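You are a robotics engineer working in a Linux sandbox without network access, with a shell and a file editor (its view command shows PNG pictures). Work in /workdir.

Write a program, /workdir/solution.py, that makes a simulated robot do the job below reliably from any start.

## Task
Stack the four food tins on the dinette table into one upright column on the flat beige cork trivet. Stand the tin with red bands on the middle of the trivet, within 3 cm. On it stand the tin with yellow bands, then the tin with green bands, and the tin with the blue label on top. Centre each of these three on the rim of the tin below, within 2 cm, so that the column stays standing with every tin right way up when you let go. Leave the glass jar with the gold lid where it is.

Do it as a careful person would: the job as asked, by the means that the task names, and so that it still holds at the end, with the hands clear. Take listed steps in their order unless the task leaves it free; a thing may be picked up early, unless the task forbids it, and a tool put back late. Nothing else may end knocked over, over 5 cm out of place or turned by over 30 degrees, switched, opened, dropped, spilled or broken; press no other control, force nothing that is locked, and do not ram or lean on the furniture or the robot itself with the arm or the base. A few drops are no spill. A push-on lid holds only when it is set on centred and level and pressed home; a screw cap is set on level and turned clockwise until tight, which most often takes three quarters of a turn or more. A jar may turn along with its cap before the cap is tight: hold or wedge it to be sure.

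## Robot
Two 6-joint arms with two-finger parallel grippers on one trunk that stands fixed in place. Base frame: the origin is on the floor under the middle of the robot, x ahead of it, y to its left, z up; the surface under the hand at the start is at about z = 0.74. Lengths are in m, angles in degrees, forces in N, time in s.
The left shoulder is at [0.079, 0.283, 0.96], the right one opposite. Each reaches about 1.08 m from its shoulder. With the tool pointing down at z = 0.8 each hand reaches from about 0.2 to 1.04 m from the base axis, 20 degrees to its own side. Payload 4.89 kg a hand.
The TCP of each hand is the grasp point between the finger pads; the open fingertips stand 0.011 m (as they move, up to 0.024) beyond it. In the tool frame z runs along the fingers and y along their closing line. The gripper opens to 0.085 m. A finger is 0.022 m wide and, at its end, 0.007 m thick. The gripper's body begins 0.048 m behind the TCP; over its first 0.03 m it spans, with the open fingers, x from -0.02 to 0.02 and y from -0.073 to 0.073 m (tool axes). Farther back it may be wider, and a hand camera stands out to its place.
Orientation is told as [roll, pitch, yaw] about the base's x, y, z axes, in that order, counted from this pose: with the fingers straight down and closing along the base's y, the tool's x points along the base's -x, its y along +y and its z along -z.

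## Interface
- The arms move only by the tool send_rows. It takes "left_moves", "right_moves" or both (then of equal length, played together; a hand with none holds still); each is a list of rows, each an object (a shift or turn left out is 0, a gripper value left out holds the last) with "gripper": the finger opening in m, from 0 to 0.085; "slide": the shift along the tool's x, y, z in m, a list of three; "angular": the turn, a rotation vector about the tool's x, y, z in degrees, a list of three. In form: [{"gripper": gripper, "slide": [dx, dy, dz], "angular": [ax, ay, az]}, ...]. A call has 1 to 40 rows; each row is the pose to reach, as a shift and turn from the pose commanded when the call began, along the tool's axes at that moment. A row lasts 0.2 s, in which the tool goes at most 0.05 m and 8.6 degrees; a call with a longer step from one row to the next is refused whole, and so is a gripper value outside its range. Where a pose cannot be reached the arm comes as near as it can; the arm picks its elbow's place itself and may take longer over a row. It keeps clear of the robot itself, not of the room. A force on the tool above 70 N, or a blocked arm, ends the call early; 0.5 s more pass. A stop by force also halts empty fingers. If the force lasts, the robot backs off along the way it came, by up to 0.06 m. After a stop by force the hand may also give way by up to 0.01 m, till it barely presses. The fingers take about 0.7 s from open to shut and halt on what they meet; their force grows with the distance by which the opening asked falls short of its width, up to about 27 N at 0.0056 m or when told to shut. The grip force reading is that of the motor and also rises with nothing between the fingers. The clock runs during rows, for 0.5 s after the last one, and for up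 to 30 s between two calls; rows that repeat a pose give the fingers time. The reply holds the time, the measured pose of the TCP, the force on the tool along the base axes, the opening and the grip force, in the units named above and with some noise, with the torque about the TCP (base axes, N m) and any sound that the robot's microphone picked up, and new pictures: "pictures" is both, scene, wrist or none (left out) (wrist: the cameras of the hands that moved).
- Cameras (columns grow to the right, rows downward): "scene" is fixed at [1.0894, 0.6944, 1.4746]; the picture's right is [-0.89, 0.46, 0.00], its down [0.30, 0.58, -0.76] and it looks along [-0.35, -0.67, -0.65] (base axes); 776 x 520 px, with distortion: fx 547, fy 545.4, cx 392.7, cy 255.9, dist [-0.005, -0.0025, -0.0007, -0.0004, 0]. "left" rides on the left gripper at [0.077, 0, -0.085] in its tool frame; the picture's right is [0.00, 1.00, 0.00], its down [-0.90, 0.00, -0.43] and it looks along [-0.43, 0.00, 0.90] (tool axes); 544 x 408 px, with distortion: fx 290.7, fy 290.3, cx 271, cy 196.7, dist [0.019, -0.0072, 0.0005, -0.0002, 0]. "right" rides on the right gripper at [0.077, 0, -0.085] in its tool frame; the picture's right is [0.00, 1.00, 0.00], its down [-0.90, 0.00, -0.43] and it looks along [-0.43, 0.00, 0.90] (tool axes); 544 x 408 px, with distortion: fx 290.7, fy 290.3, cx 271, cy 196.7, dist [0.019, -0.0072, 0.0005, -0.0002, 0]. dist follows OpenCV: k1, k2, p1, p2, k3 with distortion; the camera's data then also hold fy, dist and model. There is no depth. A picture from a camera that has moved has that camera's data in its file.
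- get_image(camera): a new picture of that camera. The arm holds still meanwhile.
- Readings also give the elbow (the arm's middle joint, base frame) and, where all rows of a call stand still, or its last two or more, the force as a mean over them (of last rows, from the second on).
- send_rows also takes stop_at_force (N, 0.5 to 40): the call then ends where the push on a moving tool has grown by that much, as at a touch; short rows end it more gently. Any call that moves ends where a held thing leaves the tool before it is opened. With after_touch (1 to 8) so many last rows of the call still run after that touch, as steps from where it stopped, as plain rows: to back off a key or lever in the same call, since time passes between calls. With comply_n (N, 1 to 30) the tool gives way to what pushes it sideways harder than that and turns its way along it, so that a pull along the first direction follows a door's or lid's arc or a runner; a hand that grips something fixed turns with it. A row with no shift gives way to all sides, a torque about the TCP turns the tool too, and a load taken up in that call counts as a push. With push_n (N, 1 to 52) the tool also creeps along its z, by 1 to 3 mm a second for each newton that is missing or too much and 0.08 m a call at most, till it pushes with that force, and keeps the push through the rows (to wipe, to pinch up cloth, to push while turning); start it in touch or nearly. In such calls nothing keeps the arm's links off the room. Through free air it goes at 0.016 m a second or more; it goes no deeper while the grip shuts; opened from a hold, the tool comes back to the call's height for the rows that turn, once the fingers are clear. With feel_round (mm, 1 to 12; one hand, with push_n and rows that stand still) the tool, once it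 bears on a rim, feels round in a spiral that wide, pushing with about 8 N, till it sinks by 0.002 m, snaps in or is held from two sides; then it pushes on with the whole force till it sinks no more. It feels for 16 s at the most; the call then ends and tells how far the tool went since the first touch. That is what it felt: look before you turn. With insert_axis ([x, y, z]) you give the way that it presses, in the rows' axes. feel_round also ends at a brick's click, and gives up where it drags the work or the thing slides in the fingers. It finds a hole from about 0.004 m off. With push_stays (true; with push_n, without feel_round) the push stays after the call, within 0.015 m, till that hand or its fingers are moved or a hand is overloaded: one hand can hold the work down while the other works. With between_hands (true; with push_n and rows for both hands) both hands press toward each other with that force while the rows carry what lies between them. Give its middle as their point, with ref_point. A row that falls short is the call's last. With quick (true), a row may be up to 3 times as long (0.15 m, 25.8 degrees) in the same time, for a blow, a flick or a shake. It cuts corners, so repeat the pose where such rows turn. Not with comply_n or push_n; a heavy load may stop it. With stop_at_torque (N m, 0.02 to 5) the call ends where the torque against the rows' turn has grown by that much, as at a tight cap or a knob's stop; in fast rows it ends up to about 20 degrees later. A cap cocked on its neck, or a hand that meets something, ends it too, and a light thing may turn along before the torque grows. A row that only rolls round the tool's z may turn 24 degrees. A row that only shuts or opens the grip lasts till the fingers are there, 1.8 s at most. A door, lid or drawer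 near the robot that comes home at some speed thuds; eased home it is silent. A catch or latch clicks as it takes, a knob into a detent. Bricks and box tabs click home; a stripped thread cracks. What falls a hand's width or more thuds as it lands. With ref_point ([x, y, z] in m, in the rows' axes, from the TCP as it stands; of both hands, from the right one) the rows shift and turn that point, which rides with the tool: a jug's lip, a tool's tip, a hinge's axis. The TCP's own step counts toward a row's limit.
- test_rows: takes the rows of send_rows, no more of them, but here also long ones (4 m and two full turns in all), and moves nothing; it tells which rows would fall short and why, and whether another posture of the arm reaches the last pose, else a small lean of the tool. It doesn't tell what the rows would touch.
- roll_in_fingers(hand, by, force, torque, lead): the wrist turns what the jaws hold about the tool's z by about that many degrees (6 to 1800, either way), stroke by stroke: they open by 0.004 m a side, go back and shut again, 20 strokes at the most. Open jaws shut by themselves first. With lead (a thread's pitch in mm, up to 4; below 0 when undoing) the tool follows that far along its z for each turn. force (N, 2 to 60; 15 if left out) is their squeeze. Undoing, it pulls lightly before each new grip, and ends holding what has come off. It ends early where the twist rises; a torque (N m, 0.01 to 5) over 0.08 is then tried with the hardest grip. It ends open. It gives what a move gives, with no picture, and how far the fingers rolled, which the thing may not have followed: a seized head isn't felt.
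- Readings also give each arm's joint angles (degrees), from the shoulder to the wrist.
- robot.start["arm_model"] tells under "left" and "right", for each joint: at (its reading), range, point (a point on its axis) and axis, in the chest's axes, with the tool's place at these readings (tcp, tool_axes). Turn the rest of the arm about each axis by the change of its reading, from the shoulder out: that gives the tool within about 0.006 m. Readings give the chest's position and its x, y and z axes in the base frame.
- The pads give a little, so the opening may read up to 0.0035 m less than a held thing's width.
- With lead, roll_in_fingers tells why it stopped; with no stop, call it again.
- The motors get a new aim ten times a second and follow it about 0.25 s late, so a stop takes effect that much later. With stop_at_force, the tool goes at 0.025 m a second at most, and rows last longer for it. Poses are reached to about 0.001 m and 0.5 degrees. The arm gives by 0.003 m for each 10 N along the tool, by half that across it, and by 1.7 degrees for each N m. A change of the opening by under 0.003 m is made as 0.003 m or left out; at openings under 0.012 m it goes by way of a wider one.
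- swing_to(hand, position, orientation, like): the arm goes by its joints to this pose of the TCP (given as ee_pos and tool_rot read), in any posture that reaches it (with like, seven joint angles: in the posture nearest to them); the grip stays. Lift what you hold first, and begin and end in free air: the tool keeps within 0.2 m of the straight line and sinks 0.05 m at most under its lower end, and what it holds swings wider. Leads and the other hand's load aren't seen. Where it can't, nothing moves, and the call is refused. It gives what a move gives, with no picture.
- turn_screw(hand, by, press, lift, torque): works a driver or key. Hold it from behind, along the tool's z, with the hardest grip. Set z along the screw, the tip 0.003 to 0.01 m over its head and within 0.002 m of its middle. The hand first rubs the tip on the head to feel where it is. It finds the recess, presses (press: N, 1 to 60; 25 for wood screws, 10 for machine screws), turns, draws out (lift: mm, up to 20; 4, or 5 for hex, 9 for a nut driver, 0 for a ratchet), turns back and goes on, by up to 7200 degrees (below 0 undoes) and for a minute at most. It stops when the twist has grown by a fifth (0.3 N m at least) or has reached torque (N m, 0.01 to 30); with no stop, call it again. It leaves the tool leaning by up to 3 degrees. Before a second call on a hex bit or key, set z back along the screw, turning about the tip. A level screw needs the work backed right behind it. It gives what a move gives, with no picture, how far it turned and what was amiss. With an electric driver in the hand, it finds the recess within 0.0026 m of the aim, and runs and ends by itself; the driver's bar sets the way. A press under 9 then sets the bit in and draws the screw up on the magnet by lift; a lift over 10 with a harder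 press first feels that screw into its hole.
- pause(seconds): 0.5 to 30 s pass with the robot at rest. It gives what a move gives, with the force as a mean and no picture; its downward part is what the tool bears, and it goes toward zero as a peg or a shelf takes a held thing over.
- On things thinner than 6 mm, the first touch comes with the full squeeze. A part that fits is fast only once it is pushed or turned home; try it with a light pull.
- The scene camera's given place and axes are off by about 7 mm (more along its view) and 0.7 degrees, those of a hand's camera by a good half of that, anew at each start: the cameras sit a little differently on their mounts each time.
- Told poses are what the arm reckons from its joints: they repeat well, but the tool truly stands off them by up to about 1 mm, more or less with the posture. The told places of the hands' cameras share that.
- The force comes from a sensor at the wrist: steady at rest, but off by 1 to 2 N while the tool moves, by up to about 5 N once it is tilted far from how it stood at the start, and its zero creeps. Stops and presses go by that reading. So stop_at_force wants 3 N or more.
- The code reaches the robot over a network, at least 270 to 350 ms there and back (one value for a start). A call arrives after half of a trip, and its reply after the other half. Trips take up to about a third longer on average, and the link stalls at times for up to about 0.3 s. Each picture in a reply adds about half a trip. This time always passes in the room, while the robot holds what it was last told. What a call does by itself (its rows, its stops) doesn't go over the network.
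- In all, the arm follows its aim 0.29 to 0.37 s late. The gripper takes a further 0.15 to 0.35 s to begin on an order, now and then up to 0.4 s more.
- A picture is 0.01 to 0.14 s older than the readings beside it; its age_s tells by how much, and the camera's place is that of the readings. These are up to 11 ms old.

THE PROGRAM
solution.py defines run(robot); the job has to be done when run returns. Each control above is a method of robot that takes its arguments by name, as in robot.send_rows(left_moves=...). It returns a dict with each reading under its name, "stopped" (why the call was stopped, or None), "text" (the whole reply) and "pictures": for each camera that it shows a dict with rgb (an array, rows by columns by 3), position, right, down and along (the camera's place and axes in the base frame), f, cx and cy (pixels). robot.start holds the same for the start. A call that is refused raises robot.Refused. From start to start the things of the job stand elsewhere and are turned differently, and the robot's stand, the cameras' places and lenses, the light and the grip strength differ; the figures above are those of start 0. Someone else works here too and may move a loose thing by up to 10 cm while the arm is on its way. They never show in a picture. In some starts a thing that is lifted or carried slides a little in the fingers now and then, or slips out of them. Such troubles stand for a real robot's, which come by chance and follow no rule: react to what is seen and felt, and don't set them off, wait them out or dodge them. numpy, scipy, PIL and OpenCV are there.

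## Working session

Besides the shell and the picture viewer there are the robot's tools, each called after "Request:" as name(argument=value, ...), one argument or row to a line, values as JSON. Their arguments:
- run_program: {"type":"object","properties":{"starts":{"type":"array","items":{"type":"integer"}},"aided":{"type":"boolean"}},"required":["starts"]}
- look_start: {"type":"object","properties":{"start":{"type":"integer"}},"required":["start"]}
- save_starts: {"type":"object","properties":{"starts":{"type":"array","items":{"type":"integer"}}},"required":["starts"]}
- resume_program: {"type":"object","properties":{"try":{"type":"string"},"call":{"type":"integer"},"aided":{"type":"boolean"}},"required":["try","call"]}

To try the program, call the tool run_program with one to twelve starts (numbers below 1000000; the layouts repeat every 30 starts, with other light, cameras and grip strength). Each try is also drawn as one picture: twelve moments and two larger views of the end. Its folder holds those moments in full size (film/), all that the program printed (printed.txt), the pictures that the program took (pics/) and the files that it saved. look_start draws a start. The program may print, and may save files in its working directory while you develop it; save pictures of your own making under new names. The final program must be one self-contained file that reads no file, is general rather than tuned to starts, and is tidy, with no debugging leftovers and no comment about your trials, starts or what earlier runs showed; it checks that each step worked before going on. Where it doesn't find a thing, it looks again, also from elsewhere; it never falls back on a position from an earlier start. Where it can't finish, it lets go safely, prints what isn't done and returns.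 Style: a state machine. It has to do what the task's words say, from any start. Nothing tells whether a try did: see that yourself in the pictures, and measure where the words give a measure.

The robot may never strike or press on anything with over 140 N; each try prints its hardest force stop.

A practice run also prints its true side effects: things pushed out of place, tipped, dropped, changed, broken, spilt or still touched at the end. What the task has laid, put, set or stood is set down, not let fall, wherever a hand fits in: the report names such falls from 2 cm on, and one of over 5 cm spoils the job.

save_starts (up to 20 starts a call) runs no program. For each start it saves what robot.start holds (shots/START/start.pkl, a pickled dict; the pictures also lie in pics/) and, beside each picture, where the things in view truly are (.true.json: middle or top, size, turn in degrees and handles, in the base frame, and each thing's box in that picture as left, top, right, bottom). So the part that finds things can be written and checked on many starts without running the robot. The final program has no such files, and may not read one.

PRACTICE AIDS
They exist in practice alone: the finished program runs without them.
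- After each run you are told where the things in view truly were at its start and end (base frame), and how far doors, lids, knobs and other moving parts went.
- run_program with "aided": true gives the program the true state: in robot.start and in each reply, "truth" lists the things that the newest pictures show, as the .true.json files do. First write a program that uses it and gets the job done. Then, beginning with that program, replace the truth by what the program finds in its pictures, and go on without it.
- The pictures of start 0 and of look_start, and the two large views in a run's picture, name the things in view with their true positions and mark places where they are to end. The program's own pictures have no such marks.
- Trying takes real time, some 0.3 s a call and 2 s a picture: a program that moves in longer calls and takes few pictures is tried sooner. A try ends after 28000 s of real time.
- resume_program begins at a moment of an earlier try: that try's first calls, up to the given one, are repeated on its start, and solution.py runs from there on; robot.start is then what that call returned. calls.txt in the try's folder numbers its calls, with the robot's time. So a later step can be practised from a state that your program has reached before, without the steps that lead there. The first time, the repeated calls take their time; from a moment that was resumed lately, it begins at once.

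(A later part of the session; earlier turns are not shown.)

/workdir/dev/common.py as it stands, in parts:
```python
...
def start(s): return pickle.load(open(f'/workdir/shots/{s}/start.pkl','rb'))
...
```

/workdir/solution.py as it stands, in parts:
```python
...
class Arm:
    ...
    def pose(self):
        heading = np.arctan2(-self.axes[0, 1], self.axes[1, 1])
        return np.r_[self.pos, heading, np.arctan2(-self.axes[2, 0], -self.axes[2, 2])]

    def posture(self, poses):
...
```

View /workdir/dev/a.png

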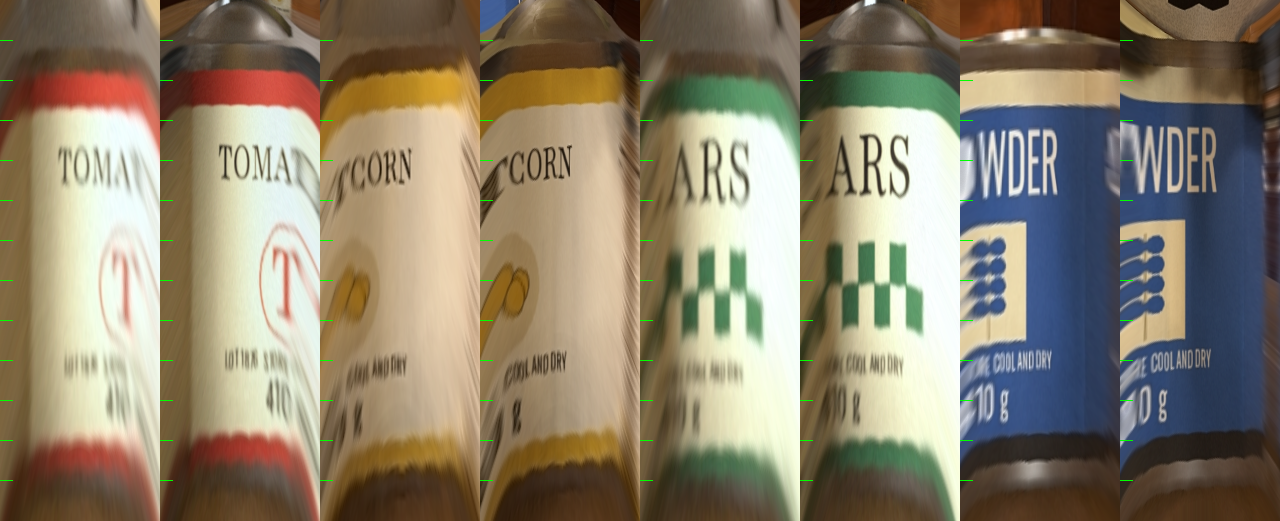

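```bash
cd /workdir/dev; cat > head.py <<'E'
import itertools
from dataclasses import dataclass, field

import cv2
import numpy as np
from scipy.spatial import ConvexHull
from scipy.spatial.transform import Rotation

TABLE_Z = 0.74
TIN_R, TIN_H = 0.037, 0.11
TRIVET_R, TRIVET_H = 0.075, 0.012
JAR_R, JAR_H = 0.035, 0.10
ORDER = ("red", "yellow", "green", "blue")
OPEN = 0.085
UP = np.array([0.0, 0.0, 1.0])


def unit(v):
    return v / (np.linalg.norm(v, axis=-1, keepdims=True) + 1e-12)


def level(angle):
    """Level unit vectors at these headings."""
    return np.stack([np.cos(angle), np.sin(angle), np.zeros_like(angle)], -1)


def heading_of(v):
    return np.arctan2(v[..., 1], v[..., 0])


def wrapped(angle):
    return (angle + np.pi) % (2 * np.pi) - np.pi


def apart(a, b):
    """Level distance between points."""
    return np.hypot(a[..., 0] - b[..., 0], a[..., 1] - b[..., 1])


def half_height(axis):
    """Height of a tin's middle over its lowest point."""
    rise = np.minimum(np.abs(axis[..., 2]), 1)
    return TIN_H / 2 * rise + 0.96 * TIN_R * np.sqrt(1 - rise ** 2)


@dataclass
class Thing:
    """A thing's middle, the way its top points, and how far off the middle may be."""
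    name: str
    centre: np.ndarray
    axis: np.ndarray = field(default_factory=UP.copy)
    doubt: float = 0.0

    @property
    def upright(self):
        return self.axis[2] > 0.98

    @property
    def top(self):
        half = {"trivet": TRIVET_H / 2, "jar": JAR_H / 2}.get(self.name) or half_height(self.axis)
        return self.centre[2] + half

    def cylinders(self):
        """Upright cylinders (x, y, bottom, top, radius) that hold the thing."""
        radius, middles = {"trivet": TRIVET_R, "jar": JAR_R}.get(self.name, TIN_R), [self.centre]
        if abs(self.axis[2]) < 0.98:
            radius, middles = 1.1 * TIN_R, [self.centre + k * TIN_H * self.axis for k in (-0.33, 0, 0.33)]
        return [(x, y, 2 * self.centre[2] - self.top, self.top, radius + self.doubt) for x, y, _ in middles]

E
cat > motion.py <<'E'

# ---------------------------------------------------------------- arms
# A pose is [x, y, z, heading, lean]: the fingers close along a level line, and point
# straight down at lean 0 and ever more along the heading as the lean grows.

BLOCKED = 100.0
TOOL_DOWN = np.diag([-1.0, 1.0, -1.0])
HAND_BALLS = np.array(
    [[0, side * y, z, r] for side in (-1, 1) for y, z, r in
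     [(0.045, 0.001, 0.013), (0.050, -0.022, 0.016), (0.054, -0.045, 0.021), (0.050, -0.070, 0.025)]]
    + [[0, 0, -0.085, 0.037], [0, 0, -0.13, 0.043], [0, 0, -0.185, 0.045], [0, 0, -0.25, 0.055],
       [0.085, 0, -0.095, 0.026], [-0.048, 0, -0.095, 0.034]])
# The angles between the fingers and a tin's axis at which it can be held.
SLANTS = np.radians([0, 10, 20, 30, 38, 44, 50, 56, 90, 135, -20, -30, -44, -50, -56, -90, -135])
BACK_OFF = 0.08
LIFT = 0.03


def axes_of(poses):
    """The tool's axes, as columns."""
    ahead, lean = level(poses[..., 3]), poses[..., 4, None]
    x, z = -np.cos(lean) * ahead - np.sin(lean) * UP, np.sin(lean) * ahead - np.cos(lean) * UP
    return np.stack([x, level(poses[..., 3] + np.pi / 2), z], -1)


def shifted(poses, back=0.0, up=0.0):
    out = np.array(poses, float)
    out[..., :3] += up * UP - back * axes_of(out)[..., 2]
    return out


def ramp(value, easy, limit):
    """A cost: 0 on the easy side, rising to 1 at the limit, and over BLOCKED beyond it."""
    part = np.maximum((value - easy) / (limit - easy), 0)
    return np.where(part > 1, BLOCKED * part, part ** 2)


def gap(side, over):
    """Distance from a cylinder, given how far out of its wall and of its ends a point is."""
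    return np.hypot(np.maximum(side, 0), np.maximum(over, 0)) + np.minimum(np.maximum(side, over), 0)


def seat(slant):
    """How far from a tin's middle, along its axis, the TCP goes so that the palm clears the rim."""
    cos, sin = np.cos(slant), np.abs(np.sin(slant))
    depth = np.minimum(0.032, (0.04 - TIN_R * sin) / np.maximum(np.abs(cos), 0.1))
    return np.where(np.abs(cos) < 0.1, 0, np.sign(cos) * (TIN_H / 2 - depth))


@dataclass
class Load:
    """A held tin's middle and axis, in the tool's axes."""
    centre: np.ndarray
    axis: np.ndarray

    def at(self, poses):
        axes = axes_of(poses)
        return poses[..., :3] + axes @ self.centre, axes @ self.axis


class Arm:
    def __init__(self, robot, side):
        self.robot, self.side = robot, side
        model = robot.start["arm_model"][side]
        joints, across = np.array(model["point"]), np.array(model["axis"][1])
        self.base = joints[0] + robot.start["chest position"]
        self.upper = np.linalg.norm(np.cross(joints[3] - joints[1], across))
        self.fore = np.linalg.norm(np.cross(joints[4] - joints[3], across))
        self.offset = (joints[5] - joints[0]) @ across
        self.wrist = abs((joints[6] - joints[5]) @ model["axis"][5])
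        self.tool = (model["tcp"] - joints[5]) @ model["tool_axes"][2]
        self.note(robot.start)

    def note(self, reply):
        turn = Rotation.from_euler("xyz", reply[self.side + "_tool_rot"], degrees=True)
        self.position, self.axes = np.array(reply[self.side + "_ee_pos"]), turn.as_matrix() @ TOOL_DOWN
        self.width = reply[self.side + "_grip_width"]
        lean = np.arctan2(-self.axes[2, 0], -self.axes[2, 2])
        self.pose = self.unwound(np.r_[self.position, heading_of(self.axes[:, 1]) - np.pi / 2, lean])

    # -- kinematics

    def wrist_at(self, poses):
        """The wrist's hub, the heading of the arm's plane, the link to the hub and the last joint's angle."""
        axes = axes_of(poses)
        hub = poses[..., :3] - self.tool * axes[..., 2]
        plane = heading_of(hub - self.base) - np.arcsin(self.offset / np.maximum(apart(hub, self.base), 0.15))
        link = np.cross(axes[..., 2], level(plane + np.pi / 2))
        return hub, plane, link, np.arctan2(-(axes[..., 1] * link).sum(-1), -(axes[..., 0] * link).sum(-1))

    def unwound(self, poses):
        """The same poses, with headings that run on without a jump within the last joint's range."""
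        _, plane, _, roll = self.wrist_at(poses)
        poses[..., 3] = plane + roll + wrapped(poses[..., 3] - plane - roll)
        return poses

    def body(self, poses):
        """Balls (centres, radii) that hold the arm at these poses, and the cost of its posture."""
        hub, plane, link, roll = self.wrist_at(poses)
        out, across = level(plane), level(plane + np.pi / 2)
        knuckle = hub - self.wrist * unit(link)
        tip = knuckle - self.offset * across
        ahead, rise = ((tip - self.base) * out).sum(-1), tip[..., 2] - self.base[2]
        span = np.hypot(ahead, rise)
        slope = np.arctan2(rise, ahead) + np.arccos(np.clip(
            (span ** 2 + self.upper ** 2 - self.fore ** 2) / (2 * span * self.upper), -1, 1))
        elbow = self.base + self.upper * (np.cos(slope)[..., None] * out + np.sin(slope)[..., None] * UP)
        links = [(elbow + self.offset * across, 0.07), (elbow, 0.07), (tip, 0.06), (knuckle, 0.055),
                 ((tip + knuckle) / 2, 0.045), ((hub + knuckle) / 2, 0.045)]
        links += [(elbow + k * (tip - elbow), 0.048) for k in (0.2, 0.4, 0.6, 0.8)]
        hand = poses[..., None, :3] + HAND_BALLS[:, :3] @ np.swapaxes(axes_of(poses), -1, -2)
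        centres = np.concatenate([hand, np.stack([centre for centre, _ in links], -2)], -2)
        cost = (ramp(self.upper + self.fore - span, 0.04, 0.0006) + ramp(ahead, 0.28, 0.18)
                + ramp(np.abs(roll), 2.3, 2.95) + ramp(np.linalg.norm(link, axis=-1), 0.6, 0.35)
                + ramp(hub[..., 0], 0.3, 0.2) + ramp(np.abs(poses[..., 4]), 0.9, 1.25))
        return centres, np.r_[HAND_BALLS[:, 3], [radius for _, radius in links]], cost

    def strain(self, poses, cylinders, load=None):
        """The cost of each pose, from its posture and from how near it comes to things."""
        centres, radii, cost = self.body(poses)
        height = centres[..., 2]
        room = (height - radii).min(-1) - TABLE_Z + 0.008
        for x, y, low, high, radius in cylinders:
            side = np.hypot(centres[..., 0] - x, centres[..., 1] - y) - radius
            room = np.minimum(room, (gap(side, np.maximum(height - high, low - height)) - radii).min(-1))
        cost = cost + 3 * ramp(room, 0.045, 0.005)
        if load is not None:
            middle, axis = load.at(poses)
            half, wide = half_height(axis), TIN_R + 0.03 * np.hypot(axis[..., 0], axis[..., 1])
            room = 2 * (middle[..., 2] - half - TABLE_Z)
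            for x, y, low, high, radius in cylinders:
                over = np.maximum(middle[..., 2] - high, low - middle[..., 2]) - half
                room = np.minimum(room, gap(apart(middle, np.array([x, y])) - radius - wide, 2 * over))
            cost = cost + 3 * ramp(room, 0.04, 0.005)
        return cost

    # -- planning

    def holds(self, tin, cylinders):
        """For each slant, the easiest pose in which the fingers are round the tin, and its cost."""
        tilt = np.arccos(np.clip(tin.axis[2], -1, 1))
        if abs(tin.axis[2]) > 0.98:
            headings = heading_of(tin.centre - self.base) + np.radians(np.arange(-180, 180, 10))
            tilts = np.full(len(headings), np.pi * round(tilt / np.pi))
        else:
            headings, tilts = heading_of(tin.axis) + np.array([0, np.pi]), np.array([tilt, -tilt])
        poses = np.zeros((len(SLANTS), len(headings), 5))
        poses[..., :3] = (tin.centre + seat(SLANTS)[:, None] * tin.axis)[:, None]
        poses[..., 3], poses[..., 4] = headings, wrapped(SLANTS[:, None] - tilts)
        poses = self.unwound(poses)
        near = np.stack([poses, shifted(poses, BACK_OFF / 2), shifted(poses, BACK_OFF), shifted(poses, up=LIFT)])
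        cost = self.strain(near, cylinders).max(0) + 0.1 * (poses[..., 3] - heading_of(tin.centre - self.base)) ** 2
        return cost.min(1), poses[np.arange(len(SLANTS)), cost.argmin(1)]

    def route(self, goal, cylinders, load=None, hazard=None):
        """A smooth, clear path from here to the goal, or None. hazard(middles, feet) is a load's cost per metre."""
        random = np.random.default_rng(0)
        blend = np.stack([np.interp(np.linspace(0, 4, 41), np.arange(5), row) for row in np.eye(5)], 1)
        for _ in range(3):
            blend[1:-1] = (blend[:-2] + blend[1:-1] + blend[2:]) / 3
        pool = np.repeat(np.linspace(self.pose, goal, 5)[None], 240, 0)
        pool[120:, 1:4, 2] = max(self.pose[2], goal[2]) + random.uniform(0, 0.3, (120, 1))
        pool[1:, 1:4, :2] += random.normal(0, 0.1, (239, 1, 2))
        for spread in (0.06, 0.04, 0.03, 0.02, 0.015, 0.01, 0.005, 0):
            paths = blend @ pool
            change = np.diff(paths, axis=1)
            steps = np.linalg.norm(change[..., :3], axis=-1)
            effort = steps + 0.05 * np.abs(change[..., 3:]).sum(-1)
            strain = self.strain(paths, cylinders, load)
            total = (effort * (1 + 2 * (strain[:, 1:] + strain[:, :-1]))).sum(1) + 10 * (steps ** 2).sum(1)
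            if load is not None:
                middle, axis = load.at(paths[:, 1:])
                total += (hazard(middle, middle[..., 2] - half_height(axis)) * effort).sum(1)
            order = np.argsort(total)[:12]
            pool = np.repeat(pool[order], 12, 0)
            noise = random.normal(0, spread, (len(pool), 3, 5)) * [1, 1, 0.7, 3, 2 * (load is None)]
            noise[::12] = 0
            pool[:, 1:4] += noise
        strain = strain[order[0]]
        return paths[order[0]] if strain.max() < max(BLOCKED, 1.1 * strain[0], 1.1 * strain[-1]) else None

    # -- moving

    def send(self, rows, **options):
        reply = self.robot.send_rows(**{self.side + "_moves": rows}, **options)
        self.note(reply)
        return reply

    def grip(self, width, **options):
        return self.send([{"gripper": width}], **options)

    def follow(self, path, stride, **options):
        """Go along the path by at most stride a row, easing in and out unless feeling for a touch."""
        path = np.vstack([self.pose, path])
        change = np.diff(path, axis=0)
        need = np.maximum(np.linalg.norm(change[:, :3], axis=1) / stride,
                          np.linalg.norm(change[:, 3:], axis=1) / min(3 * stride, 0.12))
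        marks = np.r_[0, np.cumsum(need + 1e-9)]
        pace = np.ones(int(np.ceil(marks[-1])))
        if "stop_at_force" not in options:
            pace = np.r_[np.convolve(pace, np.ones(3)), 0]
        stops = np.cumsum(pace) / pace.sum() * marks[-1]
        poses = np.stack([np.interp(stops, marks, column) for column in path.T], 1)
        for part in np.array_split(poses, -(-len(poses) // 40)):
            slides = (part[:, :3] - self.position) @ self.axes
            turns = Rotation.from_matrix(self.axes.T @ axes_of(part)).as_rotvec(degrees=True)
            reply = self.send([{"slide": s.tolist(), "angular": t.tolist()} for s, t in zip(slides, turns)], **options)
            if reply["stopped"]:
                break
        return reply

E
cat > collect.py <<'E'

import json
NAMES = {"tomatoes tin": "red", "sweetcorn tin": "yellow", "pears tin": "green", "chowder tin": "blue", "cork trivet": "trivet"}

def run(robot):
    arms = [Arm(robot, s) for s in ("left", "right")]
    things, log, tilts = {}, [], {}
    rng = np.random.default_rng(int(robot.start["left_ee_pos"][0] * 1e4))
    def see(r, held=None):
        for t in r.get("truth") or []:
            n = NAMES.get(t["name"], "jar")
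            things.setdefault(n, Thing(n, None)).centre = np.array(t["centre"]); tilts[n] = t["tilt"]
        if r.get("pictures"):
            log.append(dict(t=r["t"], cams={c: list(p["position"]) for c, p in r["pictures"].items()}, held=held, truth=r.get("truth"),
                            things={n: [list(t.centre), list(t.axis), tilts[n]] for n, t in things.items()},
                            arms={a.side: [list(a.position), a.axes.tolist(), a.width] for a in arms}))
            json.dump(log, open("log.json", "w"))
    def obst(*skip):
        return [c for n, t in things.items() if n not in skip for c in t.cylinders()]
    def tell(what, arm, r, held=None):
        see(r, held)
        print(f"{r['t']:.1f} {what} {arm.side} stop={r['stopped'] and r['stopped'][:70]} w={arm.width} F={r[arm.side+'_contact_force']}", held and (tilts[held], np.round(arm.axes.T @ (things[held].centre - arm.position), 3)))
    def go(arm, goal, load=None, skip=(), held=None, **kw):
        path = arm.route(goal, obst(*skip), load, lambda m, f: 6 * (f - TABLE_Z))
        if path is None: raise SystemError("no route")
        r = arm.follow(path, 0.04 if load is None else 0.03, **kw); tell("go", arm, r, held)
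        if r["stopped"]: raise SystemError("stopped")
    def park(arm, **kw):
        p = np.array([0.45, np.sign(arm.base[1]) * 0.45, 1.24])
        go(arm, np.r_[p, heading_of(things["trivet"].centre - p), np.radians(38)], **kw)
    last = [None]
    def transfer(name, goals):
        tin, best = things[name], None
        for goal in goals:
            for arm in arms:
                (c1, p1), (c2, p2) = arm.holds(tin, obst(name)), arm.holds(goal, obst(name))
                c = c1 + c2 + 0.2 * (SLANTS - 0.35) ** 2
                k = c.argmin()
                if best is None or c[k] < best[0]: best = c[k], arm, p1[k], p2[k], goal, SLANTS[k]
        c, arm, pick, place, goal, slant = best
        print(name, round(c, 2), arm.side, np.degrees(slant), np.degrees(pick[3:]), np.degrees(place[3:]))
        if c > BLOCKED: return False
        if last[0] not in (None, arm): park(last[0], pictures="both")
        last[0] = arm
        was = tin.centre.copy()
        go(arm, shifted(pick, BACK_OFF), pictures="both")
        if apart(was, tin.centre) > 0.003: print("MOVED"); return transfer(name, goals)
        tell("down", arm, arm.follow(pick, 0.02))
        tell("grip", arm, arm.grip(0.0))
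        load = Load(arm.axes.T @ (tin.centre - arm.position), arm.axes.T @ tin.axis)
        tell("lift", arm, arm.follow(shifted(pick, up=LIFT), 0.015, pictures="wrist"), name)
        tin.axis = goal.axis
        go(arm, shifted(place, up=0.025), load, (name,), name, pictures="both")
        tell("set", arm, arm.follow(shifted(place, up=-0.01), 0.0015, stop_at_force=4), name)
        tell("open", arm, arm.grip(OPEN))
        tell("back", arm, arm.follow(shifted(arm.pose, BACK_OFF), 0.02, pictures="both"))
        print("   now", tin.centre - goal.centre, tilts[name])
        return True
    see(robot.start)
    try:
        for a in arms: park(a, pictures="both")
        order = list(rng.permutation(ORDER))
        for name in order[:3]:
            c = things[name].centre
            goals = [Thing(name, np.r_[c[:2], TABLE_Z + 0.0355], level(a)) for a in rng.uniform(0, 6.3, 3)]
            goals = [g for g in goals if all(np.hypot(x - a, y - b) > r + q + 0.005 for x, y, _, _, r in g.cylinders() for a, b, _, _, q in obst(name))]
            if goals: transfer(name, goals)
        if last[0]: park(last[0], pictures="both")
        for name in order[:2]:
            if not things[name].upright: transfer(name, [Thing(name, np.r_[things[name].centre[:2], TABLE_Z + 0.055])])
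        below = things["trivet"]
        for name in order[:2] + order[3:]:
            if things[name].upright and transfer(name, [Thing(name, np.r_[below.centre[:2], below.top + 0.055])]): below = things[name]
        park(last[0], pictures="both")
    except SystemError as e:
        print("END", e)
        for a in arms: a.grip(OPEN); tell("end", a, a.follow(shifted(a.pose, 0.05), 0.03, pictures="both"))
E
cat head.py motion.py collect.py > ../solution.py
```

```text
(no output)
```

Request:
run_program(
  starts=[6],
  aided=true,
)

```text
start 6: the program ran to its end; ended at 195 s after 55 calls; force stops 0; side effects: tomatoes tin1 tipped; picture: runs/005_start6/film.png
truly, at the start (base frame, m): tomatoes tin middle [0.636, 0.266, 0.795], turned 30.0 degrees; cork trivet middle [0.661, 0.046, 0.746], turned 167.0 degrees; sweetcorn tin middle [0.735, -0.158, 0.795], turned 88.0 degrees; pears tin middle [0.766, 0.333, 0.795], turned 120.0 degrees; chowder tin middle [0.951, 0.009, 0.795], turned 99.0 degrees; marmalade jar middle [0.868, 0.264, 0.79], turned -45.0 degrees
truly, at the end (base frame, m): tomatoes tin middle [0.64, 0.267, 0.775], turned 17.0 degrees; cork trivet middle [0.661, 0.046, 0.746], turned 167.0 degrees; sweetcorn tin middle [0.662, 0.045, 0.917], turned 83.0 degrees; pears tin middle [0.661, 0.045, 1.027], turned 95.0 degrees; chowder tin middle [0.662, 0.045, 0.807], turned 91.0 degrees
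None
109.0 back right stop=None w=0.0853 F=[0.4, 1.2, -1.1] None
   now [0.    0.001 0.   ] 0
blue 0.01 left 29.999999999999996 [-24.75515798  30.        ] [-31.88269803  30.        ]
113.9 go right stop=None w=0.0853 F=[0.7, 1.4, 0.4] None
119.8 go left stop=None w=0.0853 F=[-0.4, -0.9, 0.3] None
122.5 down left stop=None w=0.0853 F=[-0.7, -1.1, 0.4] None
124.7 grip left stop=None w=0.074 F=[-0.1, -1.6, 0.4] None
126.6 lift left stop=None w=0.074 F=[0.0, -1.2, -5.0] (0, array([ 0.015, -0.001,  0.026]))
130.6 go left stop=None w=0.074 F=[0.4, -0.9, -4.0] (1, array([ 0.015, -0.001,  0.027]))
135.7 set left stop=stopped in row 19 (left hand): the force on the tool changed by as muc w=0.074 F=[0.3, -1.4, -2.9] (0, array([ 0.015, -0.   ,  0.026]))
137.3 open left stop=None w=0.0853 F=[0.0, -1.6, -0.1] None
139.8 back left stop=None w=0.0853 F=[-0.9, -1.7, -0.5] None
   now [ 0.    -0.001  0.   ] 0
yellow 0.0 left 20.0 [-40.06851114  20.        ] [-31.95137347  20.        ]
143.4 go left stop=None w=0.0853 F=[-0.3, -0.8, 0.0] None
146.0 down left stop=None w=0.0853 F=[0.1, -0.6, 0.0] None
148.1 grip left stop=None w=0.0729 F=[1.5, -0.3, 0.0] None
150.1 lift left stop=None w=0.0724 F=[-0.5, -1.1, -4.5] (0, array([0.008, 0.   , 0.025]))
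154.0 go left stop=None w=0.0724 F=[0.5, -0.9, -4.9] (0, array([ 0.009, -0.001,  0.025]))
159.3 set left stop=stopped in row 21 (left hand): the force on the tool changed by as muc w=0.0724 F=[0.4, -1.2, -2.2] (0, array([ 0.009, -0.   ,  0.025]))
160.9 open left stop=None w=0.0853 F=[-0.3, -0.7, 0.1] None
163.4 back left stop=None w=0.0853 F=[0.1, -1.0, -1.2] None
   now [ 1.00000000e-03  0.00000000e+00 -1.11022302e-16] 0
green 0.0 left 20.0 [-7.01613282 20.        ] [-31.90862448  20.        ]
167.6 go left stop=None w=0.0853 F=[-0.5, -1.5, -0.2] None
170.2 down left stop=None w=0.0853 F=[-0.2, -0.9, 0.0] None
172.4 grip left stop=None w=0.074 F=[-1.3, -0.9, 0.3] None
174.6 lift left stop=None w=0.074 F=[0.2, -0.7, -4.6] (0, array([0.009, 0.   , 0.024]))
179.7 go left stop=None w=0.074 F=[-0.1, -1.0, -4.2] (1, array([ 0.008, -0.001,  0.025]))
185.2 set left stop=stopped in row 21 (left hand): the force on the tool changed by as muc w=0.074 F=[0.0, -2.0, -3.0] (0, array([ 0.009, -0.   ,  0.024]))
187.0 open left stop=None w=0.0853 F=[0.2, -1.3, -0.3] None
189.6 back left stop=None w=0.0853 F=[-0.2, -0.9, 0.1] None
   now [-1.00000000e-03  0.00000000e+00 -2.22044605e-16] 0
194.3 go left stop=None w=0.0853 F=[-0.1, -1.5, -0.2] None
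```

```bash
cd /workdir; ls dev runs; head -52 runs/005_start6/printed.txt | cut -c1-170
```

```text
dev:
a.png
aided.py
b.png
collect.py
common.py
crops.py
fit_pads.py
head.py
m0.png
m12.png
m18.png
m24.png
m6.png
mont.py
motion.py
show.py
t1.py
unwrap.py
view.py

runs:
003_start5
004_start5
005_start6
4.3 go left stop=None w=0.0853 F=[0.3, -0.9, -0.3] None
9.0 go right stop=None w=0.0853 F=[1.0, 1.1, 0.1] None
blue 445.73 left 56.0 [ 5.24484202 56.        ] [ 53.30273692 -34.        ]
yellow 0.61 right 38.0 [21.21814311 38.        ] [-50.99273762 -52.        ]
13.9 go right stop=None w=0.0853 F=[0.2, 1.1, -0.8] None
16.8 down right stop=None w=0.0853 F=[0.1, 1.0, -0.8] None
19.1 grip right stop=None w=0.0721 F=[0.3, 0.9, -0.8] None
21.1 lift right stop=None w=0.0721 F=[0.1, 1.3, -6.0] (0, array([0.02 , 0.   , 0.027]))
27.7 go right stop=None w=0.0721 F=[-0.1, 0.4, -1.3] (88, array([0.019, 0.   , 0.027]))
32.6 set right stop=stopped in row 18 (right hand): the force on the tool changed by as mu w=0.0716 F=[0.0, -0.1, -0.4] (90, array([ 0.02 , -0.   ,  0.026]))
34.2 open right stop=None w=0.0853 F=[1.0, 1.2, 3.0] None
36.7 back right stop=None w=0.0853 F=[-0.4, 0.3, 2.3] None
   now [ 0.006   0.004  -0.0005] 90
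red 0.61 left 50.0 [ 5.04320633 50.        ] [-73.02359404 -40.        ]
43.7 go right stop=None w=0.0853 F=[0.7, 1.6, -0.1] None
48.5 go left stop=None w=0.0853 F=[-0.3, -1.4, 0.6] None
51.2 down left stop=None w=0.0853 F=[-0.6, -1.2, 0.4] None
53.3 grip left stop=None w=0.0732 F=[-0.4, -1.8, 1.7] None
55.3 lift left stop=None w=0.0732 F=[-0.4, -1.6, -5.1] (0, array([0.028, 0.   , 0.024]))
62.2 go left stop=None w=0.0732 F=[-0.4, 0.3, -3.9] (90, array([ 0.028, -0.   ,  0.024]))
67.5 set left stop=stopped in row 20 (left hand): the force on the tool changed by as muc w=0.0732 F=[-0.1, 0.1, -3.5] (90, array([0.028, 0.   , 0.024]))
69.0 open left stop=None w=0.0853 F=[-0.3, 0.2, 0.2] None
71.5 back left stop=None w=0.0853 F=[0.0, 0.6, -0.1] None
   now [ 0.004   0.001  -0.0005] 90
76.6 go left stop=None w=0.0853 F=[0.3, -1.2, -0.1] None
yellow 0.64 right 38.0 [-50.99273762 -52.        ] [21.34016638 38.        ]
79.1 go left stop=None w=0.0853 F=[0.2, -1.0, -0.1] None
86.3 go right stop=None w=0.0853 F=[-0.3, 0.2, 2.9] None
88.9 down right stop=None w=0.0853 F=[-0.4, -0.2, 3.0] None
91.2 grip right stop=None w=0.074 F=[-0.3, -0.5, 3.2] None
93.2 lift right stop=None w=0.074 F=[-0.5, 0.3, -1.8] (90, array([0.021, 0.001, 0.027]))
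99.8 go right stop=None w=0.074 F=[0.4, 1.2, -5.2] (1, array([ 0.02 , -0.   ,  0.026]))
104.9 set right stop=stopped in row 19 (right hand): the force on the tool changed by as mu w=0.074 F=[0.4, 1.7, -2.9] (1, array([0.021, 0.   , 0.027]))
106.5 open right stop=None w=0.0853 F=[0.3, 1.4, -0.6] None
109.0 back right stop=None w=0.0853 F=[0.4, 1.2, -1.1] None
   now [0.    0.001 0.   ] 0
blue 0.01 left 29.999999999999996 [-24.75515798  30.        ] [-31.88269803  30.        ]
113.9 go right stop=None w=0.0853 F=[0.7, 1.4, 0.4] None
119.8 go left stop=None w=0.0853 F=[-0.4, -0.9, 0.3] None
122.5 down left stop=None w=0.0853 F=[-0.7, -1.1, 0.4] None
124.7 grip left stop=None w=0.074 F=[-0.1, -1.6, 0.4] None
126.6 lift left stop=None w=0.074 F=[0.0, -1.2, -5.0] (0, array([ 0.015, -0.001,  0.026]))
130.6 go left stop=None w=0.074 F=[0.4, -0.9, -4.0] (1, array([ 0.015, -0.001,  0.027]))
135.7 set left stop=stopped in row 19 (left hand): the force on the tool changed by as muc w=0.074 F=[0.3, -1.4, -2.9] (0, array([ 0.015, -0.   ,  0.026]))
137.3 open left stop=None w=0.0853 F=[0.0, -1.6, -0.1] None
139.8 back left stop=None w=0.0853 F=[-0.9, -1.7, -0.5] None
   now [ 0.    -0.001  0.   ] 0
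yellow 0.0 left 20.0 [-40.06851114  20.        ] [-31.95137347  20.        ]
143.4 go left stop=None w=0.0853 F=[-0.3, -0.8, 0.0] None
146.0 down left stop=None w=0.0853 F=[0.1, -0.6, 0.0] None
148.1 grip left stop=None w=0.0729 F=[1.5, -0.3, 0.0] None
150.1 lift left stop=None w=0.0724 F=[-0.5, -1.1, -4.5] (0, array([0.008, 0.   , 0.025]))
```

```bash
cd /workdir/dev; sed -i 's/^def run(robot):/def print(*a):\n    open("dbg.txt", "a").write(" ".join(map(str, a)) + "\\n")\n\ndef run(robot):/' collect.py; cat head.py motion.py collect.py > ../solution.py
```

```text
(no output)
```

Request:
run_program(
  starts=[7,8,10,13,15,22,23,26,33,39],
  aided=true,
)

```text
start 7: the program ran to its end; ended at 258 s after 72 calls; force stops 0; side effects: chowder tin1 tipped; picture: runs/006_start7/film.png
truly, at the start (base frame, m): tomatoes tin middle [0.628, -0.102, 0.795], turned 163.0 degrees; cork trivet middle [0.537, 0.034, 0.746], turned -154.0 degrees; sweetcorn tin middle [0.941, -0.268, 0.795], turned -61.0 degrees; pears tin middle [0.725, 0.162, 0.795], turned -32.0 degrees; chowder tin middle [0.934, -0.049, 0.795], turned 28.0 degrees; marmalade jar middle [0.865, 0.095, 0.79], turned -45.0 degrees
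truly, at the end (base frame, m): tomatoes tin middle [0.537, 0.033, 0.807], turned 159.0 degrees; cork trivet middle [0.537, 0.034, 0.746], turned -154.0 degrees; sweetcorn tin middle [0.538, 0.032, 1.027], turned -28.0 degrees; pears tin middle [0.538, 0.032, 0.917], turned -57.0 degrees; chowder tin middle [0.926, -0.055, 0.775], turned 64.0 degrees

start 8: the program ran to its end; ended at 272 s after 71 calls; force stops 0; side effects: chowder tin1 tipped; picture: runs/006_start8/film.png
truly, at the start (base frame, m): tomatoes tin middle [0.643, -0.146, 0.795], turned 79.0 degrees; cork trivet middle [0.595, 0.002, 0.746], turned -165.0 degrees; sweetcorn tin middle [0.968, -0.282, 0.795], turned 60.0 degrees; pears tin middle [0.757, 0.057, 0.795], turned 82.0 degrees; chowder tin middle [0.87, -0.078, 0.795], turned -5.0 degrees; marmalade jar middle [0.872, 0.101, 0.79], turned -45.0 degrees
truly, at the end (base frame, m): tomatoes tin middle [0.596, 0.002, 0.807], turned 84.0 degrees; cork trivet middle [0.595, 0.002, 0.746], turned -165.0 degrees; sweetcorn tin middle [0.594, 0.002, 0.917], turned 92.0 degrees; pears tin middle [0.595, 0.001, 1.027], turned 71.0 degrees; chowder tin middle [0.864, -0.076, 0.775], turned 169.0 degrees

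start 10: the program ran to its end; ended at 194 s after 54 calls; force stops 0; side effects: tomatoes tin1 tipped; picture: runs/006_start10/film.png
truly, at the start (base frame, m): tomatoes tin middle [0.431, 0.127, 0.795], turned -33.0 degrees; cork trivet middle [0.585, 0.086, 0.746], turned -2.0 degrees; sweetcorn tin middle [0.767, -0.062, 0.795], turned -27.0 degrees; pears tin middle [0.66, 0.322, 0.795], turned 151.0 degrees; chowder tin middle [0.85, 0.156, 0.795], turned 172.0 degrees; marmalade jar middle [0.788, 0.273, 0.79], turned -45.0 degrees
truly, at the end (base frame, m): tomatoes tin middle [0.431, 0.122, 0.775], turned -93.0 degrees; cork trivet middle [0.585, 0.086, 0.746], turned -2.0 degrees; sweetcorn tin middle [0.585, 0.085, 0.807], turned -12.0 degrees; pears tin middle [0.584, 0.085, 0.917], turned 128.0 degrees; chowder tin middle [0.584, 0.084, 1.027], turned 157.0 degrees

start 13: the program ran to its end; ended at 276 s after 73 calls; force stops 0; side effects: pears tin1 tipped; picture: runs/006_start13/film.png
truly, at the start (base frame, m): tomatoes tin middle [0.61, 0.033, 0.795], turned -27.0 degrees; cork trivet middle [0.723, -0.108, 0.746], turned -82.0 degrees; sweetcorn tin middle [0.882, -0.165, 0.795], turned 38.0 degrees; pears tin middle [0.639, 0.247, 0.795], turned -109.0 degrees; chowder tin middle [0.984, 0.069, 0.795], turned 127.0 degrees; marmalade jar middle [0.836, 0.136, 0.79], turned -45.0 degrees
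truly, at the end (base frame, m): tomatoes tin middle [0.724, -0.11, 1.027], turned -31.0 degrees; cork trivet middle [0.723, -0.108, 0.746], turned -82.0 degrees; sweetcorn tin middle [0.723, -0.109, 0.807], turned 43.0 degrees; pears tin middle [0.637, 0.247, 0.775], turned -149.0 degrees; chowder tin middle [0.724, -0.11, 0.917], turned 68.0 degrees

start 15: the program ran to its end; ended at 220 s after 61 calls; force stops 0; side effects: none; picture: runs/006_start15/film.png
truly, at the start (base frame, m): tomatoes tin middle [0.457, 0.062, 0.795], turned 95.0 degrees; cork trivet middle [0.67, -0.142, 0.746], turned 115.0 degrees; sweetcorn tin middle [0.793, -0.223, 0.795], turned -112.0 degrees; pears tin middle [0.669, 0.079, 0.795], turned -31.0 degrees; chowder tin middle [0.767, -0.037, 0.795], turned -58.0 degrees; marmalade jar middle [0.863, 0.092, 0.79], turned -45.0 degrees
truly, at the end (base frame, m): tomatoes tin middle [0.671, -0.142, 0.807], turned 43.0 degrees; cork trivet middle [0.67, -0.142, 0.746], turned 115.0 degrees; sweetcorn tin middle [0.671, -0.143, 0.917], turned -100.0 degrees; pears tin middle [0.67, -0.142, 1.027], turned -44.0 degrees; chowder tin middle [0.767, -0.037, 0.795], turned -58.0 degrees

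start 22: the program ran to its end; ended at 226 s after 64 calls; force stops 0; side effects: sweetcorn tin1 tipped; picture: runs/006_start22/film.png
truly, at the start (base frame, m): tomatoes tin middle [0.522, -0.03, 0.795], turned -35.0 degrees; cork trivet middle [0.633, -0.141, 0.746], turned -131.0 degrees; sweetcorn tin middle [0.832, -0.338, 0.795], turned 53.0 degrees; pears tin middle [0.682, 0.08, 0.795], turned -83.0 degrees; chowder tin middle [0.95, -0.107, 0.795], turned 31.0 degrees; marmalade jar middle [0.824, 0.054, 0.79], turned -45.0 degrees
truly, at the end (base frame, m): tomatoes tin middle [0.522, -0.03, 0.795], turned -35.0 degrees; cork trivet middle [0.633, -0.141, 0.746], turned -131.0 degrees; sweetcorn tin middle [0.837, -0.327, 0.775], turned -120.0 degrees; pears tin middle [0.634, -0.141, 0.807], turned -93.0 degrees; chowder tin middle [0.85, -0.167, 0.795], turned 134.0 degrees; marmalade jar middle [0.824, 0.054, 0.79], turned -45.0 degrees

start 23: the program ran to its end; ended at 188 s after 53 calls; force stops 0; side effects: none; picture: runs/006_start23/film.png
truly, at the start (base frame, m): tomatoes tin middle [0.373, -0.017, 0.795], turned 33.0 degrees; cork trivet middle [0.617, -0.15, 0.746], turned 51.0 degrees; sweetcorn tin middle [0.714, -0.225, 0.795], turned 65.0 degrees; pears tin middle [0.548, 0.033, 0.795], turned -93.0 degrees; chowder tin middle [0.805, -0.094, 0.795], turned 111.0 degrees; marmalade jar middle [0.752, 0.052, 0.79], turned -45.0 degrees
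truly, at the end (base frame, m): tomatoes tin middle [0.373, -0.001, 0.795], turned 13.0 degrees; cork trivet middle [0.617, -0.15, 0.746], turned 51.0 degrees; sweetcorn tin middle [0.617, -0.15, 0.807], turned 64.0 degrees; pears tin middle [0.618, -0.149, 0.917], turned -106.0 degrees; chowder tin middle [0.618, -0.148, 1.027], turned 90.0 degrees

start 26: the program ran to its end; ended at 35 s after 11 calls; force stops 0; side effects: none; picture: runs/006_start26/film.png
truly, at the start (base frame, m): tomatoes tin middle [0.541, 0.141, 0.795], turned -133.0 degrees; cork trivet middle [0.783, -0.024, 0.746], turned 15.0 degrees; sweetcorn tin middle [0.875, -0.199, 0.795], turned 80.0 degrees; pears tin middle [0.76, 0.291, 0.795], turned -124.0 degrees; chowder tin middle [0.977, 0.081, 0.795], turned 177.0 degrees; marmalade jar middle [0.869, 0.192, 0.79], turned -45.0 degrees
truly, at the end (base frame, m): tomatoes tin middle [0.541, 0.141, 0.795], turned -133.0 degrees; cork trivet middle [0.783, -0.024, 0.746], turned 15.0 degrees; sweetcorn tin middle [0.875, -0.199, 0.795], turned 80.0 degrees; pears tin middle [0.769, 0.314, 0.795], turned -127.0 degrees; chowder tin middle [0.977, 0.081, 0.795], turned 177.0 degrees; marmalade jar middle [0.869, 0.192, 0.79], turned -45.0 degrees

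start 33: the program ran to its end; ended at 206 s after 56 calls; force stops 0; side effects: tomatoes tin1 tipped; picture: runs/006_start33/film.png
truly, at the start (base frame, m): tomatoes tin middle [0.524, 0.158, 0.795], turned -8.0 degrees; cork trivet middle [0.801, -0.022, 0.746], turned 12.0 degrees; sweetcorn tin middle [0.931, -0.091, 0.795], turned 81.0 degrees; pears tin middle [0.738, 0.38, 0.795], turned -80.0 degrees; chowder tin middle [1.033, 0.039, 0.795], turned -38.0 degrees; marmalade jar middle [0.904, 0.204, 0.79], turned -45.0 degrees
truly, at the end (base frame, m): tomatoes tin middle [0.527, 0.16, 0.775], turned 39.0 degrees; cork trivet middle [0.801, -0.023, 0.746], turned 12.0 degrees; sweetcorn tin middle [0.8, -0.022, 0.917], turned 89.0 degrees; pears tin middle [0.8, -0.022, 0.807], turned -87.0 degrees; chowder tin middle [0.8, -0.021, 1.027], turned -47.0 degrees

start 39: the program ran to its end; ended at 148 s after 39 calls; force stops 0; side effects: tomatoes tin1 tipped; sweetcorn tin1 tipped; picture: runs/006_start39/film.png
truly, at the start (base frame, m): tomatoes tin middle [0.487, -0.055, 0.795], turned 174.0 degrees; cork trivet middle [0.716, -0.227, 0.746], turned -66.0 degrees; sweetcorn tin middle [0.815, -0.392, 0.795], turned -67.0 degrees; pears tin middle [0.619, 0.041, 0.795], turned 83.0 degrees; chowder tin middle [0.856, -0.289, 0.795], turned 147.0 degrees; marmalade jar middle [0.828, -0.013, 0.79], turned -45.0 degrees
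truly, at the end (base frame, m): tomatoes tin middle [0.48, -0.054, 0.775], turned 170.0 degrees; cork trivet middle [0.716, -0.227, 0.746], turned -66.0 degrees; sweetcorn tin middle [0.813, -0.388, 0.775], turned 124.0 degrees; pears tin middle [0.595, 0.055, 0.795], turned 123.0 degrees; chowder tin middle [0.856, -0.289, 0.795], turned 147.0 degrees; marmalade jar middle [0.828, -0.013, 0.79], turned -45.0 degrees
```

```bash
cd /workdir; for s in 7 8 10 13 15 22 23 26 33 39; do echo == $s; grep -E -B1 "END|MOVED|left the|short|blocked" runs/006_start$s/dbg.txt | cut -c1-190; grep -E "stop=stopped" runs/006_start$s/dbg.txt | grep -v " set " | cut -c1-200; done; echo; for s in 7 8 10 13 15 22 23 33 39; do echo == $s; grep -E "array" runs/006_start$s/dbg.txt | awk '{print $2}' | tr '\n' ' ' >/dev/null; grep -E "array" runs/006_start$s/dbg.txt | sed 's/.* (\([0-9]*\), array(\[\(.*\)\]))/\1:\2/' | tr -d ' ' | sed 's/0\.0/./g' | paste - - - | tr '\n' '|'; echo; done | cut -c1-460; ls runs/006_start7/pics | head -8
```

```text
== 7
== 8
== 10
== 13
== 15
== 22
149.7 go right stop=None w=0.0853 F=[-0.1, 0.4, -0.1] None
MOVED
--
215.5 lift right stop=None w=0.0734 F=[-0.8, -0.2, -5.0] (1, array([0.009, 0.   , 0.024]))
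218.0 go right stop=stopped in row 6 (right hand): the held thing left the tool; the comma w=0.0389 F=[0.3, -0.3, -1.2] (0, array([-0.01 , -0.048,  0.146]))
END stopped
218.0 go right stop=stopped in row 6 (right hand): the held thing left the tool; the comma w=0.0389 F=[0.3, -0.3, -1.2] (0, array([-0.01 , -0.048,  0.146]))
== 23
== 26
22.6 lift left stop=None w=0.0716 F=[-0.8, -3.1, -7.4] (0, array([-0.028,  0.   ,  0.025]))
26.7 go left stop=stopped in row 12 (left hand): the held thing left the tool; the comma w=0.0056 F=[-4.8, -2.0, 7.8] (0, array([-0.061, -0.002,  0.051]))
END stopped
26.7 go left stop=stopped in row 12 (left hand): the held thing left the tool; the comma w=0.0056 F=[-4.8, -2.0, 7.8] (0, array([-0.061, -0.002,  0.051]))
== 33
== 39
45.8 go left stop=None w=0.0852 F=[1.6, -0.1, 1.9] None
MOVED
--
133.3 lift left stop=None w=0.074 F=[0.6, 1.3, -6.1] (90, array([0.021, 0.001, 0.028]))
139.6 go left stop=stopped in row 24 (left hand): the held thing left the tool; the comma w=0.0127 F=[0.2, -0.7, 1.8] (0, array([ 0.07 , -0.002,  0.043]))
END stopped
139.6 go left stop=stopped in row 24 (left hand): the held thing left the tool; the comma w=0.0127 F=[0.2, -0.7, 1.8] (0, array([ 0.07 , -0.002,  0.043]))

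== 7
0:.29,0.,.24	90:.28,-0.,.24	90:.28,-0.,.24|0:.33,-.01,.22	90:.3,-0.,.22	90:.3,-.01,.23|1:.32,0.,.21	73:.24,-0.,.31	78:.26,-0.,.28|90:.27,-0.,.24	0:.28,-0.,.23	0:.27,0.,.24|90:.28,-0.,.24	1:.29,-.01,.24	0:.3,-.01,.24|1:.09,-.01,.25	0:.08,-.01,.25	0:.09,-.01,.25|0:.09,-.01,.25	0:.08,-.01,.25	0:.08,-.01,.25|0:.09,-0.,.25	0:.09,-0.,.25	0:.09,0.,.25|
== 8
0:.32,.01,.22	90:.31,.01,.21	90:.31,-0.,.22|1:.21,.01,.27	90:.21,-.01,.27	90:.21,-.01,.27|0:.21,.01,.26	90:.21,-.01,.26	90:.22,-0.,.27|90:.31,0.,.21	0:.32,0.,.21	0:.32,0.,.21|90:.2,-0.,.25	1:.2,.01,.24	0:.2,.02,.24|0:.09,0.,.26	0:.09,-0.,.25	1:.09,0.,.26|1:.1,.01,.24	0:.09,.01,.25	0:.09,.01,.25|0:.03,.01,.24	0:.03,0.,.24	0:.04,0.,.24|
== 10
0:.21,-.01,.27	89:.19,-0.,.26	90:.18,-0.,.25|0:.28,0.,.24	90:.28,-0.,.25	90:.29,-0.,.24|90:.21,-.01,.26	1:.24,-0.,.26	1:.24,-.01,.26|0:.09,-.01,.24	0:.08,-0.,.24	0:.09,-.01,.25|1:.1,-.01,.25	1:.09,-0.,.25	0:.09,-.01,.24|1:.05,-.01,.24	1:.03,-.01,.24	0:.04,-0.,.24|
== 13
0:.2,-0.,.27	90:.2,-0.,.26	90:.2,0.,.26|1:.33,-0.,.21	89:.32,0.,.23	90:.32,0.,.22|0:.25,-0.,.26	90:.25,-0.,.25	90:.25,.01,.26|90:.2,0.,.26	1:.19,-0.,.26	0:.2,.01,.26|89:.32,-0.,.21	0:.32,-0.,.22	1:.32,-0.,.22|1:.09,-0.,.24	0:.09,-.01,.25	0:.09,-0.,.25|0:.19,.01,.26	0:.2,.01,.26	0:.2,0.,.26|0:.09,0.,.23	0:.08,0.,.24	0:.09,-0.,.24|
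== 15
0:.27,-.01,.24	76:.2,-0.,.32	80:.22,0.,.3|1:-.24,.01,.25	90:-.24,0.,.26	90:-.25,-0.,.25|85:.26,.01,.27	4:.26,0.,.27	4:.26,.01,.26|90:-.24,-0.,.25	1:-.24,-0.,.25	0:-.25,-0.,.26|0:.09,-0.,.25	0:.09,-0.,.24	0:.09,-0.,.24|0:.05,-0.,.23	0:.05,-0.,.23	0:.05,.01,.23|0:.09,-0.,.24	0:.1,-0.,.24	0:.1,0.,.24|
== 22
0:-.28,0.,.24	85:-.26,-0.,.25	87:-.27,-0.,.25|0:-.28,0.,.24	0:.09,0.,.17	0:.08,0.,.17|0:-.28,0.,.24	72:-.22,.01,.32	90:-.28,0.,.25|86:-.27,-0.,.26	4:-.28,0.,.26	4:-.29,-0.,.25|0:-.28,-.01,.61	0:-.96,-.4,-.18	0:-.8,-.4,-.32|0:.04,.01,.23	0:.04,0.,.23	0:.04,-0.,.23|1:.09,0.,.24	0:-.1,-.48,0.146	|
== 23
0:.31,.01,.22	89:.31,.01,.23	90:.31,.01,.22|0:.32,0.,.55	0:.03,.01,.2	0:.06,0.,.18|90:.32,.01,.21	1:.31,.01,.22	0:.31,.01,.23|1:.09,.01,.25	0:.09,0.,.25	0:.1,0.,.25|0:.08,0.,.24	0:.09,.01,.25	0:.09,.01,.24|0:.09,.01,.25	1:.09,0.,.25	0:.1,.01,.25|
== 33
0:.32,.01,.21	84:.31,.01,.24	84:.31,.01,.24|0:.21,0.,.26	90:.2,0.,.27	90:.2,-.01,.26|89:.31,-0.,.22	2:.3,0.,.23	2:.3,-0.,.23|1:.1,0.,.25	1:.12,-0.,.27	0:.11,0.,.28|0:.09,-0.,.25	0:.09,0.,.24	0:.09,0.,.24|0:.24,0.,.25	0:.25,0.,.25	0:.25,0.,.25|
== 39
0:.21,0.,.26	89:.19,0.,.27	90:.19,.01,.27|1:.22,0.,.26	90:.2,0.,.26	90:.2,0.,.26|0:-.28,-0.,.25	90:-.28,0.,.24	90:-.28,-0.,.25|90:.21,.01,.28	0:.7,-.02,.43	|
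000_left.json
000_left.png
000_right.json
000_right.png
000_scene.json
000_scene.png
001_left.json
001_left.png
```

```bash
cd /workdir; sed -n 3,9p runs/006_start26/dbg.txt | cut -c1-190; echo; grep -n -B4 -A3 "0.055" runs/006_start23/dbg.txt | cut -c1-190 | head -12; echo; grep -B4 -A3 "0.061" runs/006_start22/dbg.txt | cut -c1-190; echo; tail -9 runs/006_start39/dbg.txt | head -6 | cut -c1-190; python3 - <<'E'
import json
for s,t0,t1 in [(23,40,70),(22,145,165)]:
    for e in json.load(open(f'/workdir/runs/006_start{s}/log.json')):
        if t0<e['t']<t1: print(s,e['t'],list(e['cams']),e['held'],[t['name'][:4] for t in e['truth']])
E
```

```text
green 0.89 left -50.0 [ 59.54252641 -50.        ] [-18.27944005  40.        ]
15.3 go left stop=None w=0.0851 F=[-0.5, -2.9, -2.2] None
18.1 down left stop=None w=0.0851 F=[-0.6, -3.4, -2.8] None
20.4 grip left stop=None w=0.0716 F=[-1.0, -3.4, -2.8] None
22.6 lift left stop=None w=0.0716 F=[-0.8, -3.1, -7.4] (0, array([-0.028,  0.   ,  0.025]))
26.7 go left stop=stopped in row 12 (left hand): the held thing left the tool; the comma w=0.0056 F=[-4.8, -2.0, 7.8] (0, array([-0.061, -0.002,  0.051]))
END stopped

13-red 0.56 right 38.0 [102.17327744  38.        ] [ 84.50509551 -52.        ]
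14-42.8 go right stop=None w=0.0846 F=[0.1, -2.2, -0.1] None
15-45.9 down right stop=None w=0.0846 F=[0.3, -2.7, 0.1] None
16-48.2 grip right stop=None w=0.0714 F=[-0.1, -2.7, 0.2] None
17:50.9 lift right stop=None w=0.071 F=[-1.4, -3.5, 3.4] (0, array([0.032, 0.   , 0.055]))
18-56.9 go right stop=None w=0.0706 F=[-3.9, 1.6, 17.9] (0, array([0.003, 0.001, 0.02 ]))
19-58.8 set right stop=stopped in row 3 (right hand): the force on the tool changed by as muc w=0.0706 F=[-0.1, -0.2, -3.9] (0, array([0.006, 0.   , 0.018]))
20-61.1 open right stop=None w=0.085 F=[-0.4, -0.2, 0.0] None

blue 1.25 right -50.0 [-4.8312786 40.       ] [-89.77699779 -50.        ]
153.6 go right stop=None w=0.0853 F=[-0.1, -0.1, -0.2] None
156.3 down right stop=None w=0.0853 F=[-0.8, -0.3, 0.3] None
159.3 grip right stop=None w=0.0 F=[-1.4, 0.4, 0.1] None
161.3 lift right stop=None w=0.0 F=[-0.6, -0.3, -0.3] (0, array([-0.028, -0.001,  0.061]))
168.9 go right stop=None w=0.0 F=[-0.5, -0.2, -0.6] (0, array([-0.096, -0.04 , -0.018]))
173.6 set right stop=stopped in row 18 (right hand): the force on the tool changed by as mu w=0.0 F=[-0.5, 0.1, 0.7] (0, array([-0.08 , -0.04 , -0.032]))
175.8 open right stop=None w=0.0853 F=[0.0, -0.2, 0.9] None

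119.0 go right stop=None w=0.0852 F=[-0.8, 1.0, 1.9] None
126.2 go left stop=None w=0.0852 F=[0.2, 1.3, -1.1] None
129.1 down left stop=None w=0.0852 F=[1.2, 1.7, -1.1] None
131.3 grip left stop=None w=0.074 F=[0.7, 1.9, 2.2] None
133.3 lift left stop=None w=0.074 F=[0.6, 1.3, -6.1] (90, array([0.021, 0.001, 0.028]))
139.6 go left stop=stopped in row 24 (left hand): the held thing left the tool; the comma w=0.0127 F=[0.2, -0.7, 1.8] (0, array([ 0.07 , -0.002,  0.043]))
23 42.8 ['scene', 'right'] None ['toma', 'cork', 'swee', 'pear', 'chow', 'marm']
23 50.9 ['right'] red ['toma', 'cork', 'swee', 'pear', 'chow', 'marm']
23 56.9 ['scene', 'right'] red ['toma', 'cork', 'swee', 'pear', 'chow', 'marm']
23 63.8 ['scene', 'right'] None ['toma', 'cork', 'swee', 'pear', 'chow', 'marm']
22 149.7 ['scene', 'right'] None ['toma', 'cork', 'swee', 'pear', 'chow', 'marm']
22 153.6 ['scene', 'right'] None ['toma', 'cork', 'swee', 'pear', 'chow', 'marm']
22 161.3 ['right'] blue ['toma', 'cork', 'swee', 'pear', 'chow', 'marm']
```

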